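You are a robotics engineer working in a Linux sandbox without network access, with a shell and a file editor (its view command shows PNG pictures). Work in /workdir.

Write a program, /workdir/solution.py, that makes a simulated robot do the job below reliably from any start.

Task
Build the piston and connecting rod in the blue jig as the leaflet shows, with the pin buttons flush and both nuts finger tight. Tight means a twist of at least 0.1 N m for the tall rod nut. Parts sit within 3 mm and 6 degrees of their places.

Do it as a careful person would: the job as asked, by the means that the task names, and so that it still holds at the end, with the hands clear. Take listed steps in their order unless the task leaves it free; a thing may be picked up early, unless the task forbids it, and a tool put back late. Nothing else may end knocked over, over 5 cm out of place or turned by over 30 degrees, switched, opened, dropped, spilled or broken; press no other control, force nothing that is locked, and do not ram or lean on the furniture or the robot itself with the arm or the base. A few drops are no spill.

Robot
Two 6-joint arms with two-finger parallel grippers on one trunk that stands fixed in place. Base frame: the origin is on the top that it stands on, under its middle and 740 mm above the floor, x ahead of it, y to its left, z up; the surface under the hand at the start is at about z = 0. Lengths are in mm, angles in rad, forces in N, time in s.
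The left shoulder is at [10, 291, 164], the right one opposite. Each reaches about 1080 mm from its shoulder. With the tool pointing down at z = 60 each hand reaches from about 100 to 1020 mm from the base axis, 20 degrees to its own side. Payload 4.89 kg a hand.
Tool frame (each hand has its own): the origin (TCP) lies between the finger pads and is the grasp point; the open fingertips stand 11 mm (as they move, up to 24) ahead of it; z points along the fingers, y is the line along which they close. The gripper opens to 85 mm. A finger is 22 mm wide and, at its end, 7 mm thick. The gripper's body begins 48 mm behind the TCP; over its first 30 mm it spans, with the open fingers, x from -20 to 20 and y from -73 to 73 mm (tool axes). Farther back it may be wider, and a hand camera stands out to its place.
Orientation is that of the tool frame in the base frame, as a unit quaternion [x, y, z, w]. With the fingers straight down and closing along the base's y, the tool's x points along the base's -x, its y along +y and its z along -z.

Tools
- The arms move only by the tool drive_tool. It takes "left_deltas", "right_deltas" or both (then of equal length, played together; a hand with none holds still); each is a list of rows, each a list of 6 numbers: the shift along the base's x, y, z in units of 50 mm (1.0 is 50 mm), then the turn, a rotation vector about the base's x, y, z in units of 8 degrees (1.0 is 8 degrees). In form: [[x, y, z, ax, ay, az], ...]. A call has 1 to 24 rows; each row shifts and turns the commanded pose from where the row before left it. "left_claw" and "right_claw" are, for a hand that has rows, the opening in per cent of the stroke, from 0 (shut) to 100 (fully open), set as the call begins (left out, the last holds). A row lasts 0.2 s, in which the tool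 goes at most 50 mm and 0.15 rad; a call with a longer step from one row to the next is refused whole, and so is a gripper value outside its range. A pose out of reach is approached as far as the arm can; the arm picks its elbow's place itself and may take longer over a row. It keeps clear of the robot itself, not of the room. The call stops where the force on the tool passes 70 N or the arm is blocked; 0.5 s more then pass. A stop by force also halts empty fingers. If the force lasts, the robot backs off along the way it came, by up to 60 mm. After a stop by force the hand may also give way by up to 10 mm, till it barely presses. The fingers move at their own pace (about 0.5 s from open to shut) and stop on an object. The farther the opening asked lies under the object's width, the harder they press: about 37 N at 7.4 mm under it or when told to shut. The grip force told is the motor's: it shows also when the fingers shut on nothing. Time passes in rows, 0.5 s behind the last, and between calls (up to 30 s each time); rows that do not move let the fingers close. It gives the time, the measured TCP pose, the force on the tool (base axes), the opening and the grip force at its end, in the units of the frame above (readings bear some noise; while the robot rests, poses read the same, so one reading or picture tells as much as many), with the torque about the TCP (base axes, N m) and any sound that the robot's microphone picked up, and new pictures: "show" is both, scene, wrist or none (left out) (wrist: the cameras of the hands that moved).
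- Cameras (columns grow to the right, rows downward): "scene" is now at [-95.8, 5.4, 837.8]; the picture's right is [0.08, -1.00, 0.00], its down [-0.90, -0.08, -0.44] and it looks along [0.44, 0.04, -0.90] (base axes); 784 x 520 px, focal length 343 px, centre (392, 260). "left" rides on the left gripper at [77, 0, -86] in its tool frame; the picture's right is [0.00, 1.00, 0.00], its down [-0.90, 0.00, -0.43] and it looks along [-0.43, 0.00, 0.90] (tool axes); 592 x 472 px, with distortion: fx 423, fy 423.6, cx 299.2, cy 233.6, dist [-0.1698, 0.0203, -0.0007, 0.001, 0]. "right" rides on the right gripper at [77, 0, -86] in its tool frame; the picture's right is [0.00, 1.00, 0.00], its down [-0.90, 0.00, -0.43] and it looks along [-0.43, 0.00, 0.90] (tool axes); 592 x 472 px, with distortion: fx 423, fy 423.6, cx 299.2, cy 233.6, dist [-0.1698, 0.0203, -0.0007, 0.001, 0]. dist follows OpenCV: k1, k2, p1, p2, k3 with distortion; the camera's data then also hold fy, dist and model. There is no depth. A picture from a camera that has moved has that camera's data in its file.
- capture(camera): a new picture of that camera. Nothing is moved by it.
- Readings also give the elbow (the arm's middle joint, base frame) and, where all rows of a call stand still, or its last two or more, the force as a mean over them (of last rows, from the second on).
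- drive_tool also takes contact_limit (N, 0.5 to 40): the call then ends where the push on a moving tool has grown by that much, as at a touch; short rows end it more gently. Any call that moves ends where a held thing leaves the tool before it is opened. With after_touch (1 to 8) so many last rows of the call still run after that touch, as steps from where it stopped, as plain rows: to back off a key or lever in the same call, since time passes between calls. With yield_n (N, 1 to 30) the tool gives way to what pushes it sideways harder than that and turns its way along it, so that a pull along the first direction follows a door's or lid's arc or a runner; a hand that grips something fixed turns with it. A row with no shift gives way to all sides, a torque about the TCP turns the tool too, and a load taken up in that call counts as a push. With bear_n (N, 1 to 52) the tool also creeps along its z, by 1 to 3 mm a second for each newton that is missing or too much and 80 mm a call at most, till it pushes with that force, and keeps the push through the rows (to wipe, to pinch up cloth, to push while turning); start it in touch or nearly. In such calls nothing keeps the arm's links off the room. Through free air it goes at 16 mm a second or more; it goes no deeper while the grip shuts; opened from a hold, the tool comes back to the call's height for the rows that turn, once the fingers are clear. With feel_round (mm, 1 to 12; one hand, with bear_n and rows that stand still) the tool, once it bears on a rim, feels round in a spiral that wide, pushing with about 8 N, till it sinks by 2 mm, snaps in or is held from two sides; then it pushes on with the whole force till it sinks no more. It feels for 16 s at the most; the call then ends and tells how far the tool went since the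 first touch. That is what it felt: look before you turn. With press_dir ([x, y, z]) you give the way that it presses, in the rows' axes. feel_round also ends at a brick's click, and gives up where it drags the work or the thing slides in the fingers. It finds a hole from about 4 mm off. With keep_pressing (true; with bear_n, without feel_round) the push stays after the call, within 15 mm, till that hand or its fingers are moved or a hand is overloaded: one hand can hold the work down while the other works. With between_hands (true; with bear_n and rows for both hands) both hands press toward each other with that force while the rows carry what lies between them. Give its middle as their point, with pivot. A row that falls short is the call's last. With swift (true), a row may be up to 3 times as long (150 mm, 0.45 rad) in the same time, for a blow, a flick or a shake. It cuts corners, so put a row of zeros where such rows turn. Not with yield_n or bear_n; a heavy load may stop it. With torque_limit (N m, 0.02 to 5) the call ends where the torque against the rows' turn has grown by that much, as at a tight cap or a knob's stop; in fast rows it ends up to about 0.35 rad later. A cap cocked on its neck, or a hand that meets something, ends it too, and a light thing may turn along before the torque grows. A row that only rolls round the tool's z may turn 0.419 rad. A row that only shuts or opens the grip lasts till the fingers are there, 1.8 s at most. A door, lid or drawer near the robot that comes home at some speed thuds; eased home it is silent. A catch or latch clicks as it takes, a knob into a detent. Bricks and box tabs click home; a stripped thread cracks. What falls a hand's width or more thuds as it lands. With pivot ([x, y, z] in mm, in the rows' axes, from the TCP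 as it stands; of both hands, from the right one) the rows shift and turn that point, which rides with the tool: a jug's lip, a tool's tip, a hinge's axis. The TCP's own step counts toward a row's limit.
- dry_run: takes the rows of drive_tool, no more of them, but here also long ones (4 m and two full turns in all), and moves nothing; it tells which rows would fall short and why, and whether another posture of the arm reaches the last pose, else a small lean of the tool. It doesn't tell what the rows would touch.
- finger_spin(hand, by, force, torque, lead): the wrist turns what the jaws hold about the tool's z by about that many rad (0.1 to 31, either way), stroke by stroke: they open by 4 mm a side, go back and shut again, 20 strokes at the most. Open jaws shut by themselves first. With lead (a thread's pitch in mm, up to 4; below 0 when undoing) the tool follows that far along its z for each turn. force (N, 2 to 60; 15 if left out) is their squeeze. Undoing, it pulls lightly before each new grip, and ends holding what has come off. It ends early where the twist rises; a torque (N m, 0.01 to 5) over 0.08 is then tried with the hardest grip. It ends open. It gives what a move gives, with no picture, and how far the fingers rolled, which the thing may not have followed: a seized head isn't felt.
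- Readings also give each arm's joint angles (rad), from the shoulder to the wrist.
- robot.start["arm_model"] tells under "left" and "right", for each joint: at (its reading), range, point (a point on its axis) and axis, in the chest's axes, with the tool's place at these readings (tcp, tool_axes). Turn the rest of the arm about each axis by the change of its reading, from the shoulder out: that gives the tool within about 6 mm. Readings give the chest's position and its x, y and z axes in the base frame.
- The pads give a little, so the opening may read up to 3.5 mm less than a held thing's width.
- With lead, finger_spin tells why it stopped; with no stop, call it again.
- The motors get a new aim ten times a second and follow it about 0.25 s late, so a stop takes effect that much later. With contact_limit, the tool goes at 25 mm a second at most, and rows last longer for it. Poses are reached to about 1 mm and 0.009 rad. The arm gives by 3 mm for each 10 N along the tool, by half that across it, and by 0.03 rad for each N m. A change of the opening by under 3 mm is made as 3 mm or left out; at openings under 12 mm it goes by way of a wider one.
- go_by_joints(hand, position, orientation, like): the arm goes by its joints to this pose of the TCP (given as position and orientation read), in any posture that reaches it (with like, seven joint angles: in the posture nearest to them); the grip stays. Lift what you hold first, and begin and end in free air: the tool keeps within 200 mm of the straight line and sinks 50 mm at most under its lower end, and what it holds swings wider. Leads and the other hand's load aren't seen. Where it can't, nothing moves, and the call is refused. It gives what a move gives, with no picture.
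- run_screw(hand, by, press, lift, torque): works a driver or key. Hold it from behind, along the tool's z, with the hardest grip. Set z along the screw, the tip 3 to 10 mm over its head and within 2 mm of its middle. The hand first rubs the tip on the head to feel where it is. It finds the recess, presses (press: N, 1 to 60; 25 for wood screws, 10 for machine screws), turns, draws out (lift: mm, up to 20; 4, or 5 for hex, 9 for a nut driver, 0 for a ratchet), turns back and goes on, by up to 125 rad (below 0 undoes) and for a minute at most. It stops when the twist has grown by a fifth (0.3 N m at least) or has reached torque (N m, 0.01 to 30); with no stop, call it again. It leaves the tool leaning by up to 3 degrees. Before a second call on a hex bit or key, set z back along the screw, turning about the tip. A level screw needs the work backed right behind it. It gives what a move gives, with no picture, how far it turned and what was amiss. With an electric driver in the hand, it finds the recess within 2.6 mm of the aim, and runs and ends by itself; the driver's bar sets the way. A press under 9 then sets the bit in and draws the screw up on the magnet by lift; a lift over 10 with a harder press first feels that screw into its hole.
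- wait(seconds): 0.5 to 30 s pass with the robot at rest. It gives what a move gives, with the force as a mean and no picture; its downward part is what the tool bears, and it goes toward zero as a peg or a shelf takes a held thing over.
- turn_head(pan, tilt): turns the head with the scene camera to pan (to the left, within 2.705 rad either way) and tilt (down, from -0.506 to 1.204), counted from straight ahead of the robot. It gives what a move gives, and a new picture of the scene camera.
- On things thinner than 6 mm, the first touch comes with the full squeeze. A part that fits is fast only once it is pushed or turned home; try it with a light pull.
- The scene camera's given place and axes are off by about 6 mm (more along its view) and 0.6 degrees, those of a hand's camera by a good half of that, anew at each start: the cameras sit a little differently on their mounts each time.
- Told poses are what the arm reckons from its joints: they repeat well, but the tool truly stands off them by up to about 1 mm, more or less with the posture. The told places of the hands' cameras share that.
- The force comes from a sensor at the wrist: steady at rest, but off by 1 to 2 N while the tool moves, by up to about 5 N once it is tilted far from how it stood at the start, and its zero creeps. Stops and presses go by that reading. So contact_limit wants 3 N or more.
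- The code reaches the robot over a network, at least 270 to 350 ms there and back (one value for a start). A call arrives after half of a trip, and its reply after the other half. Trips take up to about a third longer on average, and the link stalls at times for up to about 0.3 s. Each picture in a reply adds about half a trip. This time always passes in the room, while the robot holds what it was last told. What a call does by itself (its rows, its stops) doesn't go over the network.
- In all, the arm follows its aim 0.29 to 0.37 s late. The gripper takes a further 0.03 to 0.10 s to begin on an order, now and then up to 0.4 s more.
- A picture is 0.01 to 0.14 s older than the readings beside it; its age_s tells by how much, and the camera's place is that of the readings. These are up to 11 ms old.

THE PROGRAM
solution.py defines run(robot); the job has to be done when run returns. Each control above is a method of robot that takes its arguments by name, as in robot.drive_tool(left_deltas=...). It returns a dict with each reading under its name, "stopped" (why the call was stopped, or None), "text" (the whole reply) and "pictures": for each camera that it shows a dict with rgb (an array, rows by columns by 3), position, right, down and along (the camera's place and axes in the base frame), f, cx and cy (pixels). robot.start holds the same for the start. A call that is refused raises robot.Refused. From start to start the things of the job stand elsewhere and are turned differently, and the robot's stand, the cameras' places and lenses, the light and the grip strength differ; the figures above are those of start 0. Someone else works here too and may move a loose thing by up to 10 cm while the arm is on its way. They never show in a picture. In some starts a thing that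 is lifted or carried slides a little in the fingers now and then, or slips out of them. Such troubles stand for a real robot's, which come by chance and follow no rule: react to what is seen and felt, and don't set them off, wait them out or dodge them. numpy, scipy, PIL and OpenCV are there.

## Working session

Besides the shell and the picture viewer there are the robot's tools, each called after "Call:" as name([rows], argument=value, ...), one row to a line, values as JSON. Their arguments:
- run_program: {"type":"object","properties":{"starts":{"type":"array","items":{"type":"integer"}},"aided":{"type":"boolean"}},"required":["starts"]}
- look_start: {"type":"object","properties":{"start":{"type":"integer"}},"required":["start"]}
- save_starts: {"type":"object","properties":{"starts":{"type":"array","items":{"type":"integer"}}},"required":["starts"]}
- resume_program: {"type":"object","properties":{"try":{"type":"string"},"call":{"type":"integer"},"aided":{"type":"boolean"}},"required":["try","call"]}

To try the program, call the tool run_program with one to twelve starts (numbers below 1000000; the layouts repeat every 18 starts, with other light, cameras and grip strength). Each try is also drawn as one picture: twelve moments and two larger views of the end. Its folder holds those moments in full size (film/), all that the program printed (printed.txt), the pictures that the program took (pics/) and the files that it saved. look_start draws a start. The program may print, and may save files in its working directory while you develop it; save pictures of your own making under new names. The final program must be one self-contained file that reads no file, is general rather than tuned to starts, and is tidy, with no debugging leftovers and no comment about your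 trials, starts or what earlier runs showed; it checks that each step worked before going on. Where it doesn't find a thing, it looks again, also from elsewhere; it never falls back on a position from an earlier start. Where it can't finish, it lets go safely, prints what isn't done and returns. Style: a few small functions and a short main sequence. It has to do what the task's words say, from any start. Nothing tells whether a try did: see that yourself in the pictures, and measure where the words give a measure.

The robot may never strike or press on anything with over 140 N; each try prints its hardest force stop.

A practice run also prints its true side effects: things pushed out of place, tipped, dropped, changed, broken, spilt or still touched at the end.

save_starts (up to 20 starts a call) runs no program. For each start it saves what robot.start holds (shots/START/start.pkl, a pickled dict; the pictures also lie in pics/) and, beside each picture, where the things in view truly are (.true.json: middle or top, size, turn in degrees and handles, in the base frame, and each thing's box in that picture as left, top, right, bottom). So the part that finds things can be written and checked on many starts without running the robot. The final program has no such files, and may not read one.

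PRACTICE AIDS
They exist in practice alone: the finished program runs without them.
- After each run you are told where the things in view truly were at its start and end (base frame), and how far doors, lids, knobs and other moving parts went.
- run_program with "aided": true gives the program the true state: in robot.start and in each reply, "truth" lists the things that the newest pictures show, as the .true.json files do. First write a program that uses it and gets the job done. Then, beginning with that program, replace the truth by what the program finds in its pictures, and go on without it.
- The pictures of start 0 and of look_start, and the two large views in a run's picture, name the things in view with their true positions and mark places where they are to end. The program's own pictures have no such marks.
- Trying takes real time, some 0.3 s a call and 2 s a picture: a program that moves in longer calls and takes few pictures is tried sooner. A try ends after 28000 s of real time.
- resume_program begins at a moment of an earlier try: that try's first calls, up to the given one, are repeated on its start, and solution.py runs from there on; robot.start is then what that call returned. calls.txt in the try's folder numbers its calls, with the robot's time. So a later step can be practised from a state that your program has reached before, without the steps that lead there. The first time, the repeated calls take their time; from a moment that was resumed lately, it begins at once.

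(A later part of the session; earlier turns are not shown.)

```bash
cd /workdir; cat src/30_vision.py src/35_search.py
```

```text
# ---------------------------------------------------------------- pictures

class View:
    """A picture with its camera; `blind` holds triangles of what stands before the scene."""

    def __init__(self, picture):
        u, _, vt = np.linalg.svd(np.array([picture["right"], picture["down"], picture["along"]]).T)
        self.pose = self.told = frame(picture["position"], u @ vt)
        self.focus = np.array([picture["f"], picture.get("fy", picture["f"])])
        self.centre = np.array([picture["cx"], picture["cy"]]) - 0.5
        self.lens = np.array(picture.get("dist", np.zeros(5)), float)
        self.image = cv2.GaussianBlur(np.asarray(picture["rgb"], np.float32), (0, 0), 0.7)
        self.blind, self.field = np.zeros((0, 3, 3)), None

    @property
    def eye(self):
        return self.pose[:3, 3]

    def project(self, points):
        q = (points - self.eye) @ self.pose[:3, :3]
        x = q[..., :2] / np.maximum(q[..., 2:], 1.0)
        r2 = np.minimum((x * x).sum(-1, keepdims=True), 2.0)
        k1, k2, skew = self.lens[0], self.lens[1], self.lens[[3, 2]]
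        return (x * (1 + k1 * r2 + k2 * r2 * r2 + 2 * (x @ skew)[..., None]) + r2 * skew) * self.focus + self.centre

    def on_level(self, pixels, z):
        """The points at height z that these pixels look at."""
        flat = (np.asarray(pixels, float).reshape(-1, 1, 2) - self.centre) / self.focus
        flat = cv2.undistortPointsIter(flat, np.eye(3), self.lens, None, None, (3, 20, 1e-8))[:, 0]
        rays = np.c_[flat, np.ones(len(flat))] @ self.pose[:3, :3].T
        return self.eye + rays * (z - self.eye[2]) / np.minimum(rays[:, 2:], -0.05)

    def frames(self, points, margin=3):
        pixels = self.project(points)
        inside = (pixels > margin) & (pixels < np.array(self.image.shape[1::-1]) - 1 - margin)
        return inside.all(-1) & ((points - self.eye) @ self.pose[:3, 2] > 20)

    def sample(self, pixels):
        pixels = pixels.astype(np.float32)
        return cv2.remap(self.image, pixels[..., 0], pixels[..., 1], cv2.INTER_LINEAR,
                         borderMode=cv2.BORDER_REPLICATE)


def hidden(eye, points, triangles):
    """Which of the points lie behind one of the triangles."""
    a, b, c = (triangles - eye).astype(np.float32).transpose(1, 0, 2)
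    rays = (points - eye - 0.6 * unit(points - eye)).astype(np.float32)
    volume = (np.cross(a, b) * c).sum(1)
    solid = abs(volume) > 1e-2
    u, v, w = (rays @ (np.cross(p, q)[solid] / volume[solid, None]).T for p, q in ((a, b), (b, c), (c, a)))
    return ((np.minimum(np.minimum(u, v), w) > 0) & (u + v + w > 1)).any(1)


def outline(view, solid, cover=Shape(), gap=3.0):
    """Points on the edges of a solid that the view shows, `gap` pixels apart, and their directions."""
    a, b, n1, n2 = solid.edges.transpose(1, 0, 2)
    front1, front2 = ((view.eye - a) * n1).sum(1) > 0, ((view.eye - a) * n2).sum(1) > 0
    shown = np.where(solid.sharp, front1 | front2, front1 != front2)
    a, b = a[shown], b[shown]
    length = np.clip(norm(view.project(a) - view.project(b), axis=1), 1e-6, 700)
    ends = np.r_[0, np.cumsum(length)]
    marks = np.arange(gap / 2, ends[-1], gap)
    edge = np.searchsorted(ends, marks) - 1
    points = a[edge] + (b - a)[edge] * ((marks - ends[edge]) / length[edge])[:, None]
    keep = view.frames(points)
    keep[keep] = ~hidden(view.eye, points[keep], np.r_[solid.triangles, cover.triangles, view.blind])
    return points[keep], unit(b - a)[edge[keep]]


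def across(view, points, directions):
    """The pixels of points on edges, and the edges' normals in the picture."""
    pixels = view.project(points)
    return pixels, unit(view.project(points + 0.2 * directions) - pixels)[:, ::-1] * (1, -1)


def edge_offsets(view, pixels, normals, reach):
    """How far along each normal the likeliest edge in the picture lies, and how clear it is (0 to 1)."""
    span = np.arange(-reach - 1.5, reach + 1.51, 0.5)
    line = pixels[:, None] + normals[:, None] * span[:, None]
    profile = sum(view.sample(line + normals[:, None, ::-1] * (k, -k)) for k in (-1.5, 0, 1.5)) / 3
    slope = norm(profile[:, 2:] - profile[:, :-2], axis=2)
    low, mid, high, span = slope[:, :-2], slope[:, 1:-1], slope[:, 2:], span[2:-2]
    merit = (mid >= low) * (mid > high) * np.sqrt(mid) * np.exp(-0.5 * (span / (0.6 * reach)) ** 2)
    best = np.arange(len(pixels)), merit.argmax(1)
    low, mid, high = low[best], mid[best], high[best]
    offsets = span[best[1]] + np.clip(0.25 * (low - high) / np.minimum(low + high - 2 * mid, -1e-6), -0.5, 0.5)
    return offsets, np.clip((mid - 2) / 8, 0, 1) * (merit[best] > 0)


def edge_support(view, points, directions, shifts):
    """For each of the shifts, how many of these edge points it lays on edges in the picture."""
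    if len(points) == 0:
        return np.zeros(len(shifts))
    normals = 2 * across(view, points, directions)[1]
    pixels = view.project(points + shifts[:, None])
    return np.clip(norm(view.sample(pixels + normals) - view.sample(pixels - normals), axis=2) / 20, 0, 1).sum(1)


def slid(shape, pose, views, cover, axes, span):
    """The pose, shifted along two axes to where the shape fits best."""
    shifts = np.mgrid[-span:span:21j, -span:span:21j].reshape(2, -1).T @ axes
    support = sum(edge_support(view, *outline(view, shape.at(pose), cover, 5), shifts) for view in views)
    return shift(*shifts[np.argmax((support + 1) * (1 - 0.1 * norm(shifts, axis=1) / span))]) @ pose


def edge_equations(view, points, directions, pivot, reach):
    """For a twist about `pivot`: how it moves edge points in the picture, how far they should go, and weights."""
    if len(points) < 3:
        return np.zeros((0, 6)), np.zeros(0), np.zeros(0)
    pixels, normals = across(view, points, directions)
    local = apply(inv(pivot), points)
    slopes = [((view.project(apply(pivot @ twist(0.01 * e), local)) - pixels) * normals).sum(1) / 0.01
              for e in np.eye(6)]
    return (np.array(slopes).T,) + edge_offsets(view, pixels, normals, reach)


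def solve_robustly(slopes, offsets, weights, reach, spread, so_far):
    """The step that best closes the offsets, heeding outliers little and the total's expected spread."""
    stiffness = 1 / np.maximum(spread, 1e-4) ** 2
    step = np.zeros(len(spread))
    for _ in range(6):
        w = 0.3 * weights / (1 + ((offsets - slopes @ step) / (0.3 * reach)) ** 2) ** 2
        step = np.linalg.solve(slopes.T @ (slopes * w[:, None]) + np.diag(stiffness),
                               slopes.T @ (w * offsets) - stiffness * so_far)
    return step


def fit(shape, pose, views, spread, cover=Shape(), reaches=(5, 4, 3, 2, 2), pivot=np.eye(4)):
    """Moves a shape onto the edges in the views; `spread` is how far each twist about `pivot` may go.

    Gives the pose and the share of the shape's edges that the views bear out."""
    total = np.zeros(6)
    for reach in reaches:
        solid = shape.at(pose)
        rows = [edge_equations(view, *outline(view, solid, cover), pose @ pivot, reach) for view in views]
        slopes, offsets, weights = (np.concatenate(part) for part in zip(*rows))
        if len(offsets) < 10:
            return pose, 0.0
        step = solve_robustly(slopes, offsets, weights, reach, np.array(spread, float), total)
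        pose, total = pose @ pivot @ twist(step) @ inv(pivot), total + step
    return pose, weights[abs(offsets - slopes @ step) < 1].sum() / (len(weights) + 10)


# ---------------------------------------------------------------- finding things

UPRIGHT, ON_END, OVERTURNED = np.eye(4), turn("x", 90), turn("x", 180)

# The ways in which a thing can rest, each with the turn about z after which it looks the same.
RESTS = {
    "jig": [(UPRIGHT, 180)], "rack": [(UPRIGHT, 180)],
    "pin board": [(UPRIGHT, 360)], "bearing board": [(UPRIGHT, 360)],
    "piston": [(UPRIGHT, 180), (OVERTURNED, 1), (ON_END, 360), (turn("y", 90), 360)],
    "rod": [(turn("x", 89), 360)],
    "pin": [(UPRIGHT, 180), (ON_END, 1)],
    "button": [(ON_END, 1), (turn("x", -14), 360)],
    "shell": [(UPRIGHT, 180), (OVERTURNED, 180), (ON_END, 360)],
    "gauge": [(UPRIGHT, 180), (ON_END, 1)],
    "cap": [(UPRIGHT, 180), (OVERTURNED, 180), (ON_END, 360)],
    "nut": [(UPRIGHT, 60), (OVERTURNED, 1), (turn("x", 98), 360)],
}
FLAT, LEANING = (5, 5, 1, 0.01, 0.01, 8), (5, 5, 4, 8, 8, 8)
FIXTURES = ("jig", "leaflet", "rack", "pin board", "bearing board")
FEET = sum((lathe([(radius, 0), (radius, 100)]).at(shift(x, y)) for x, y, radius in
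            ((0, 0, 50), (60, 420, 95), (60, -420, 95))), Shape())
BENCH = np.array([[-330.0, -560.0], [760.0, 560.0]])


def resting(shape, attitude):
    """The pose of a shape that lies in this attitude on z = 0, with its middle over the origin."""
    points = apply(attitude, shape.triangles.reshape(-1, 3))
    return shift(*-(points.min(0) + points.max(0))[:2] / 2, -points[:, 2].min()) @ attitude


def edge_field(view):
    """A view's edges on a map of the table round the camera's foot: doubled direction times clarity; sight."""
    coarse = np.mgrid[-395:396:10, -395:396:10, 0:1].T[0] * view.eye[2] / 300 + view.eye * (1, 1, 0)
    points = coarse.reshape(-1, 3)
    seen = (view.frames(points) & ~hidden(view.eye, points, view.blind)).reshape(80, 80, 1)
    fine = cv2.resize(np.dstack([view.project(coarse), seen]).astype(np.float32), (800, 800))
    picture, seen = view.sample(fine[..., :2]), fine[..., 2] > 0.95
    gx, gy = (cv2.Sobel(picture, cv2.CV_32F, *axis, scale=1 / 8) for axis in ((1, 0), (0, 1)))
    cosine, sine = (gx * gx - gy * gy).sum(2), (2 * gx * gy).sum(2)
    power = np.hypot(cosine, sine) + 1e-6
    clarity = np.clip((np.sqrt(power) - 2) / 7, 0, 1) * seen / power
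    return (127 * np.dstack([cosine * clarity, sine * clarity, seen])).astype(np.int8)


def height_map(solid):
    """Gives a function that tells how high the solid stands over points of the table."""
    top = np.zeros((np.ptp(BENCH, axis=0)[::-1] / 2).astype(int), np.float32)
    for corners in solid.triangles[np.argsort(solid.triangles[..., 2].max(1))]:
        cv2.fillConvexPoly(top, np.round((corners[:, :2] - BENCH[0]) / 2).astype(np.int32), corners[:, 2].max())

    def height_at(points):
        cells = np.clip(np.round((points[..., :2] - BENCH[0]) / 2).astype(int), 0, np.array(top.shape[::-1]) - 1)
        return top[cells[..., 1], cells[..., 0]]
    return height_at


class Chart:
    """A grid over a part of the table, on which the edges of all views are laid at any level."""

    def __init__(self, views, corners, cell):
        self.origin, self.cell = corners[0], cell
        self.size = tuple(int(n) for n in (corners[1] - corners[0]) / cell)
        self.fields, self.levels = [], {}
        for view in views:
            view.field = edge_field(view) if view.field is None else view.field
            side = int(800 / max(300 * cell / view.eye[2], 1))
            field = cv2.resize(view.field.astype(np.float32) / 127, (side, side), interpolation=cv2.INTER_AREA)
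            field = cv2.GaussianBlur(field, (0, 0), 0.4 if side == 800 else 0.7)
            field[..., :2] /= np.maximum(np.hypot(field[..., :1], field[..., 1:2]), min(side / 640, 1))
            self.fields.append((view.eye, field))

    def edges_at(self, z):
        if z not in self.levels:
            total = np.zeros(self.size[::-1] + (3,), np.float32)
            for eye, field in self.fields:
                scale = len(field) * 0.375 / max(eye[2] - z, 1)
                onto = np.c_[np.eye(2) * scale * self.cell, (self.origin - eye[:2]) * scale + (len(field) - 1) / 2]
                total += cv2.warpAffine(field, onto, self.size, flags=cv2.INTER_LINEAR | cv2.WARP_INVERSE_MAP)
            self.levels[z] = [np.pad(total[..., k] / (total[..., 2] + 0.4), 40) for k in (0, 1)]
        return self.levels[z]

    def match(self, points, directions):
        """How well edges at these points are borne out, with the origin over each cell."""
        score = np.zeros(self.size[::-1], np.float32)
        for point, angle in zip(points, 2 * np.arctan2(directions[:, 1], directions[:, 0])):
            x, y = np.round(point[:2] / self.cell).astype(int) + 40
            level = round(point[2] / (2 * self.cell)) * 2 * self.cell
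            for edges, share in zip(self.edges_at(level), (-np.cos(angle), -np.sin(angle))):
                cv2.scaleAdd(edges[y:y + self.size[1], x:x + self.size[0]], share / len(points), score, score)
        return score


def top_view(solid, cell):
    """Points on the level edges that a solid shows from above, and their directions."""
    above = View(dict(rgb=np.zeros((200, 200)), position=(0, 0, 3000), right=(1, 0, 0), down=(0, -1, 0),
                      along=(0, 0, -1), f=3000 / cell, cx=100, cy=100))
    points, directions = outline(above, solid, gap=1.2)
    level = np.flatnonzero(abs(directions[:, 2]) < 0.5)
    level = level[::1 + len(level) // 70]
    return points[level], directions[level]


def likely_poses(shape, rests, floors, views, ground, corners):
    """The poses at which a resting shape fits the views' edges best, where the ground leaves room for it.

    Each comes with a handicap, which is for lying in an unusual way."""
    radius = norm(np.ptp(shape.triangles, axis=(0, 1))[:2]) / 2
    chart = Chart(views, corners, np.clip(radius / 14, 1.5, 8))
    top, found = ground(chart.origin + chart.cell * np.indices(chart.size).T), []
    for (attitude, period), floor in product(rests, floors):
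        room = cv2.erode(abs(top - floor), np.ones((3, 3))) < 4
        if not room.any():
            continue
        rest, handicap = shift(z=floor) @ resting(shape, attitude), 0.1 * (attitude is not rests[0][0])
        points, directions = top_view(shape.at(rest), chart.cell)
        turns = [turn("z", yaw) for yaw in np.arange(0, period, np.degrees(1.8 * chart.cell / radius))]
        best, which = np.zeros_like(top), np.zeros(top.shape, int)
        for index, turned in enumerate(turns):
            score = chart.match(apply(turned, points), apply(turned, directions))
            which[score > best], best = index, np.maximum(best, score)
        best *= room
        for _ in range(3):
            _, score, _, cell = cv2.minMaxLoc(best)
            place = shift(*chart.origin + chart.cell * np.array(cell)) @ turns[which[cell[::-1]]]
            found.append((score - handicap / 2, place @ rest, handicap))
            cv2.circle(best, cell, 6, 0, -1)
    return [entry[1:] for entry in sorted(found, key=lambda entry: -entry[0])[:6] if entry[0] > 0.05]


def fit_resting(shape, pose, views, cover, may_lean, span=6):
    """Fits a shape without tilting it, unless a lean fits clearly better."""
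    pose = slid(shape, pose, views, cover, np.eye(3)[:2], span)
    pivot = frame(shape.triangles.mean((0, 1)), pose[:3, :3].T)
    flat = fit(shape, pose, views, FLAT, cover, pivot=pivot)
    leaning = fit(shape, flat[0], views, LEANING, cover, (6, 5, 4, 3, 2, 2), pivot) if may_lean else flat
    return leaning if leaning[1] > flat[1] + 0.07 else flat


def locate(name, shape, views, cover, corners=BENCH):
    """Where in the views a thing rests, among the things in `cover`, and how well it fits there."""
    loose = kind_of(name) not in FIXTURES
    ground, best = height_map(cover + FEET), (np.eye(4), 0.0)
    for pose, handicap in likely_poses(shape, RESTS[kind_of(name)], (0, 11) if loose else (0,), views, ground, corners):
        near = sorted((view for view in views if view.frames(pose[:3, 3])), key=lambda view: norm(view.eye - pose[:3, 3]))
        if near:
            pose, quality = fit_resting(shape, pose, near[:5], cover, loose, 6 if loose else 16)
            points = skin_at(name, pose)
            if quality - handicap > best[1] and np.mean(points[:, 2] < ground(points) - 3) < 0.15:
                best = pose, quality - handicap
    return best


def locate_leaflet(view):
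    """The pose at which the leaflet's face is best seen as a white sheet on a darker ground, and how well."""
    def border(margin):
        u, v = 210 + margin, 153 + margin
        corners = np.array([(-u, -v), (u, -v), (u, v), (-u, v)])
        y, up = np.linspace(corners, np.roll(corners, 1, 0), 8, endpoint=False).reshape(-1, 2).T
        return np.c_[0.5 * up - 20, y, 0.866 * up + 132]

    places = np.mgrid[120:720:12, -300:300:12, 0:1].reshape(3, -1).T
    best = np.eye(4), 0.0
    for yaw in np.r_[-30:31:3, 150:211:3]:
        inside, outside = (view.sample(view.project(apply(turn("z", yaw), border(margin) + places[:, None]))).min(2)
                           for margin in (-8, 14))
        score = np.clip((inside - outside) / 40, -1, 1).mean(1)
        if score.max() > best[1]:
            best = turn("z", yaw) @ shift(*places[score.argmax()]), score.max()
    return best


def pad_edges(view):
    """Points on those edges of the finger pads that their own camera sees best, and their directions."""
    ends = np.array([(11, 6.5, -34), (11, 6.5, -4), (11, 1.4, -35), (11, 1.4, -4), (-11, 0, -34), (-11, 0, -4),
                     (11, 1.5, -3.7), (11, 6.5, -3.7), (11, 2, -37.6), (11, 6.5, -37.6), (-8, 0, 0), (8, 0, 0)])
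    ends += (0, view.opening / 2, tip_reach(view.opening))
    ends = apply(view.tool, np.r_[ends, ends * (1, -1, 1)])
    return np.linspace(ends[::2], ends[1::2], 8).reshape(-1, 3), np.tile(unit(ends[1::2] - ends[::2]), (8, 1))


def calibrate(views, jig):
    """How a hand's camera sits off its told place, from its pads and the jig. Gives that and the jig's pose."""
    shifts = np.mgrid[-9:9:0.8, -9:9:0.8, -16:16:0.8].reshape(3, -1).T
    support = sum(edge_support(view, *pad_edges(view), shifts @ view.told[:3, :3].T) for view in views[:3])
    total, spread = np.r_[-shifts[support.argmax()], np.zeros(7)], np.array([4, 4, 4, 0.4, 0.4, 0.4, 20, 20, 3, 10])
    for view in views:
        view.pose = view.told @ twist(total[:6])
    jig = slid(SHAPES["jig"], jig, views, Shape(), np.eye(3)[:2], 15)
    for reach in (6, 5, 4, 3, 2, 2):
        rows = []
        for view in views:
            view.pose = view.told @ twist(total[:6])
            edges = outline(view, SHAPES["jig"].at(jig))
            slopes, offsets, weights = edge_equations(view, *edges, view.pose, reach)
            rows.append((np.c_[-slopes, edge_equations(view, *edges, jig, reach)[0][:, [0, 1, 2, 5]]], offsets, weights))
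            slopes, offsets, weights = edge_equations(view, *pad_edges(view), view.pose, min(reach, 4))
            rows.append((np.c_[-slopes, np.zeros((len(slopes), 4))], offsets, weights))
        step = solve_robustly(*(np.concatenate(part) for part in zip(*rows)), reach, spread, total)
        total, jig = total + step, jig @ shift(*step[6:9]) @ turn("z", step[9])
    return twist(total[:6]), jig
```

```bash
cd /workdir; cat work/data.py work/t_cal.py work/t_det.py work/exp8.py
```

```text
import pickle,glob,sys,numpy as np
sys.path.insert(0,'/workdir')
import solution as S
# piston, rack, pin board, bearing board, cap, nut, nut, leaflet : (x,y,z,yaw)
T={0:[(457,57,24,179),(302,165,51,-77),(287,321,24,-56),(323,-216,24,-89),(179,-273,18,-70),(254,-370,8,149),(442,-282,8,23),(642,20,133,-90)],
1:[(286,-147,24,133),(21,-158,51,87),(178,-332,24,75),(234,203,24,61),(312,190,30,161),(95,-12,7,84),(300,3,8,-30),None],
2:[(304,-27,24,-26),(163,-109,51,79),(262,-245,24,95),(250,310,24,77),(180,187,18,173),(46,80,8,29),(260,265,20,40),None],
3:[(142,-119,24,124),(263,80,51,-61),(193,258,24,-72),(303,-312,24,-94),(418,-158,18,48),(417,-410,8,-5),None,(648,-185,133,-85)],
4:[(383,-116,24,-15),(321,81,51,-118),(281,273,24,-82),(341,-304,24,-77),(225,-123,28,-124),(200,-199,8,-103),(302,-123,18,97),(564,27,133,-90)],
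5:[(54,191,24,-127),(165,136,51,-84),(216,324,24,-63),(238,-279,24,-85),(369,-367,10,58),(114,-99,8,-126),(63,-286,8,90),(498,-55,133,-105)],
6:[(153,-171,24,-35),(225,116,51,-68),(174,261,24,-63),(312,-286,24,-88),(194,-267,18,43),(428,-286,8,157),(408,-87,8,41),(574,52,133,-99)],
7:[(406,-26,24,-57),(360,136,51,-69),(222,325,24,-64),(371,-262,24,-93),(334,-132,24,-153),(318,-48,18,-35),(165,-33,8,-109),(623,23,133,-97)],
8:[(408,103,24,49),(176,213,51,-112),(382,252,24,-96),(167,-199,24,-81),(144,-53,18,73),(146,-139,20,-32),(379,-169,8,49),(589,89,133,-93)],
9:[(353,-77,24,132),(381,88,51,-125),(294,310,24,-67),(304,-290,24,-93),(402,-415,18,-55),(198,-128,8,94),(160,-321,8,121),(615,71,133,-90)],
10:[(127,129,24,13),(305,127,51,-106),(234,250,24,-93),(328,-251,24,-91),(289,-111,18,58),(198,-208,8,-109),(281,-393,8,-171),(575,97,133,-103)],
11:[(81,-158,24,172),(388,71,51,-99),(199,261,24,-83),(372,-294,24,-85),(321,-46,23,-50),(183,-126,18,-142),(230,-141,8,8),(605,-89,133,-92)],
12:[(458,214,24,92),(294,87,51,-101),(212,248,24,-90),(241,-305,24,-91),(312,-456,18,-32),(139,-64,7,92),(327,-46,8,-133),(550,-61,133,-94)],
13:[(408,177,24,22),(256,237,51,-96),(304,385,24,-85),(272,-152,24,-93),(257,-287,18,82),(183,154,8,3),(297,153,8,95),(607,33,133,-77)],
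14:[(435,-42,24,61),(450,190,51,-83),(236,203,24,-88),(242,-224,24,-67),(273,-357,10,-46),(192,-278,20,19),(417,-192,8,-168),(629,39,133,-87)],
15:[(397,239,24,-176),(307,136,51,-104),(280,305,24,-64),(270,-267,24,-76),(453,-276,18,152),(295,24,18,-170),(185,21,7,-85),(586,50,133,-87)],
16:[(476,-17,24,-153),(335,154,51,-118),(287,327,24,-80),(337,-220,24,-82),(169,-312,18,33),(317,-363,8,-91),(210,-52,18,83),(653,-38,133,-91)],
17:[(435,-16,24,-131),(359,140,51,-97),(206,296,24,-110),(336,-244,24,-80),(474,-318,18,62),(312,-168,20,70),(280,-362,8,-82),(640,12,133,-98)]}
NAMES=['piston','rack','pin board','bearing board','cap','first nut','second nut','leaflet']
def truth(i): return dict(zip(NAMES,T[i%18]))
def load(i):
    f=[p for p in glob.glob(f'/workdir/runs/01[456]_start{i}/views.pkl')][0]
    out=[]
    for d in pickle.load(open(f,'rb')):
        v=S.View.__new__(S.View); v.__dict__.update(d); v.image=v.image.astype(np.float32); v.field=None; out.append(v)
    return out[:8],out[8:12],out[12:16],out[16]   # survey, right cal, left cal, scene
def overlay(v,solids,cover=None,scale=1,crop=None,colour=(0,255,0)):
    import cv2
    im=cv2.resize(np.clip(v.image,0,255).astype(np.uint8),None,fx=scale,fy=scale,interpolation=cv2.INTER_CUBIC)
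    for s in solids:
        p,_=S.outline(v,s,cover or S.Shape(),gap=3/scale*1.5)
        for x,y in (v.project(p)+0.5)*scale-0.5: cv2.circle(im,(int(round(x)),int(round(y))),0,colour,-1)
    if crop is not None:
        c=((v.project(np.array(crop[0],float))+0.5)*scale).astype(int); r=int(crop[1]*scale)
        im=cv2.copyMakeBorder(im,r,r,r,r,cv2.BORDER_CONSTANT); c=np.clip(c,0,np.array(im.shape[1::-1])-2*r-1); im=im[c[1]:c[1]+2*r,c[0]:c[0]+2*r]
    return im
def sheet(ims,cols,path='/workdir/work/m.png'):
    from PIL import Image
    h=max(i.shape[0] for i in ims); w=max(i.shape[1] for i in ims); rows=-(-len(ims)//cols)
    o=np.zeros((rows*h,cols*w,3),np.uint8)
    for k,i in enumerate(ims): o[k//cols*h:k//cols*h+i.shape[0],k%cols*w:k%cols*w+i.shape[1]]=i
    Image.fromarray(o).save(path)
def calibrated(i):
    jl,jr,ml,mr=pickle.load(open('/workdir/work/cal.pkl','rb'))[i]; sv,r,l,sc=load(i)
    jig=S.shift(z=-jl[2,3])@jl
    for v in sv+r+l:
        b=S.shift(*(jig-(jl if v.side=='left' else jr))[:3,3]); v.told=b@v.told; v.tool=b@v.tool; v.pose=v.told@(ml if v.side=='left' else mr)
    return jig,sv,r,l,sc
from data import *
import time
np.set_printoptions(precision=2,suppress=True,linewidth=200)
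J=S.SHAPES['jig']; out={}
for i in range(18):
    sv,r,l,sc=load(i); t=time.time()
    lf=S.locate_leaflet(sc)[0]; jig,q=S.locate('jig',J,[sv[2],sv[3]],S.SHAPES['leaflet'].at(lf)); print(round(q,2),end=' ')
    ml,jl=S.calibrate(l,jig); mr,jr=S.calibrate(r,jig)
    ql=S.fit(J,jl,l,[.01]*6,reaches=(2,))[1]; qr=S.fit(J,jr,r,[.01]*6,reaches=(2,))[1]
    print(i,jl[:3,3],'l-r',S.step_between(jl,jr)[[0,1,2,5]],'q',round(ql,2),round(qr,2),S.step_between(np.eye(4),ml),S.step_between(np.eye(4),mr),round(time.time()-t,1))
    out[i]=(jl,jr,ml,mr)
pickle.dump(out,open('cal.pkl','wb'))
from data import *
from solution import *
import time
np.set_printoptions(precision=1,suppress=True,linewidth=200)
def full(name): return sum((shape_of(p).at(KEPT[p][1]) for p in KEPT if KEPT[p][0]==name),shape_of(name))
out={}
for i in map(int,sys.argv[1:]):
    jig,sv,r,l,sc=calibrated(i); t=time.time(); things={'jig':jig}; tr=truth(i); line=[]
    for name in ('leaflet','rack','pin board','bearing board','piston','cap','first nut','second nut'):
        cover=sum((full(n).at(p) for n,p in things.items()),Shape())
        pose,q=fit_resting(SHAPES[name],locate_leaflet(sc)[0],sv+r+l,Shape(),False,20) if name=='leaflet' else locate(name,full(name),sv+r+l,cover)
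        things[name]=pose; mid=apply(pose,[(shape_of(name).triangles.reshape(-1,3).min(0)+shape_of(name).triangles.reshape(-1,3).max(0))/2])[0]
        c=[tr[n] for n in tr if kind_of(n)==kind_of(name) and tr[n]]
        err=min([norm(mid-np.array(e[:3])) for e in c]) if c else -1
        tilt=np.degrees(np.arccos(pose[2,2].clip(-1,1)))
        line.append(f"{name[:3]} {q:.2f} e{err:.0f}"+(f" t{tilt:.0f}" if tilt>1 else '')+(f" {mid[:2]}" if err>6 and name!='leaflet' else ''))
    print(i,' | '.join(line),round(time.time()-t),flush=True)
    pickle.dump(things,open(f'things{i}.pkl','wb'))
import pickle,time
def run(robot):
    cell=Cell(robot); L,R=cell.arms
    park(cell,R,ASIDE) if R.pose[1,3]<-L.pose[1,3] else park(cell,L,ASIDE)
    views=[]
    t=time.process_time()
    for x,y in ((390,330),(110,330),(110,110),(390,110),(390,-110),(110,-110),(110,-330),(390,-330)):
        v=look_at(cell,np.array([x,y,0.]),430); views+=v
    park(cell,R,ASIDE); park(cell,L,ASIDE)
    s=View(robot.capture(camera='scene')['pictures']['scene']); im=s.image
    m=((im[...,2]>1.5*im[...,0])&(im[...,2]>1.15*im[...,1])&(im[...,2]<190)); ys,xs=np.nonzero(m); P=s.on_level(np.c_[xs,ys],60)
    P=P[(abs(P[:,1])<160)&(P[:,0]>90)&(P[:,0]<420)]; c=np.median(P,0)
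    for arm in (R,L):
        o=cell.other(arm); park(cell,o,ASIDE); o.post=True
        for yaw,slant,d in ((-80,30,370),(0,10,340),(80,30,370),(150*SIDES[arm.side]*-1,20,350)):
            v=look_at(cell,np.array([c[0],c[1],60.]),d,yaw,slant); views+=v
        o.post=None
    for v in views: v.side=v.arm.side; del v.arm
    s.side='scene'
    pickle.dump([dict(v.__dict__,image=v.image.astype(np.float16)) for v in views+[s]],open('views.pkl','wb'))
```

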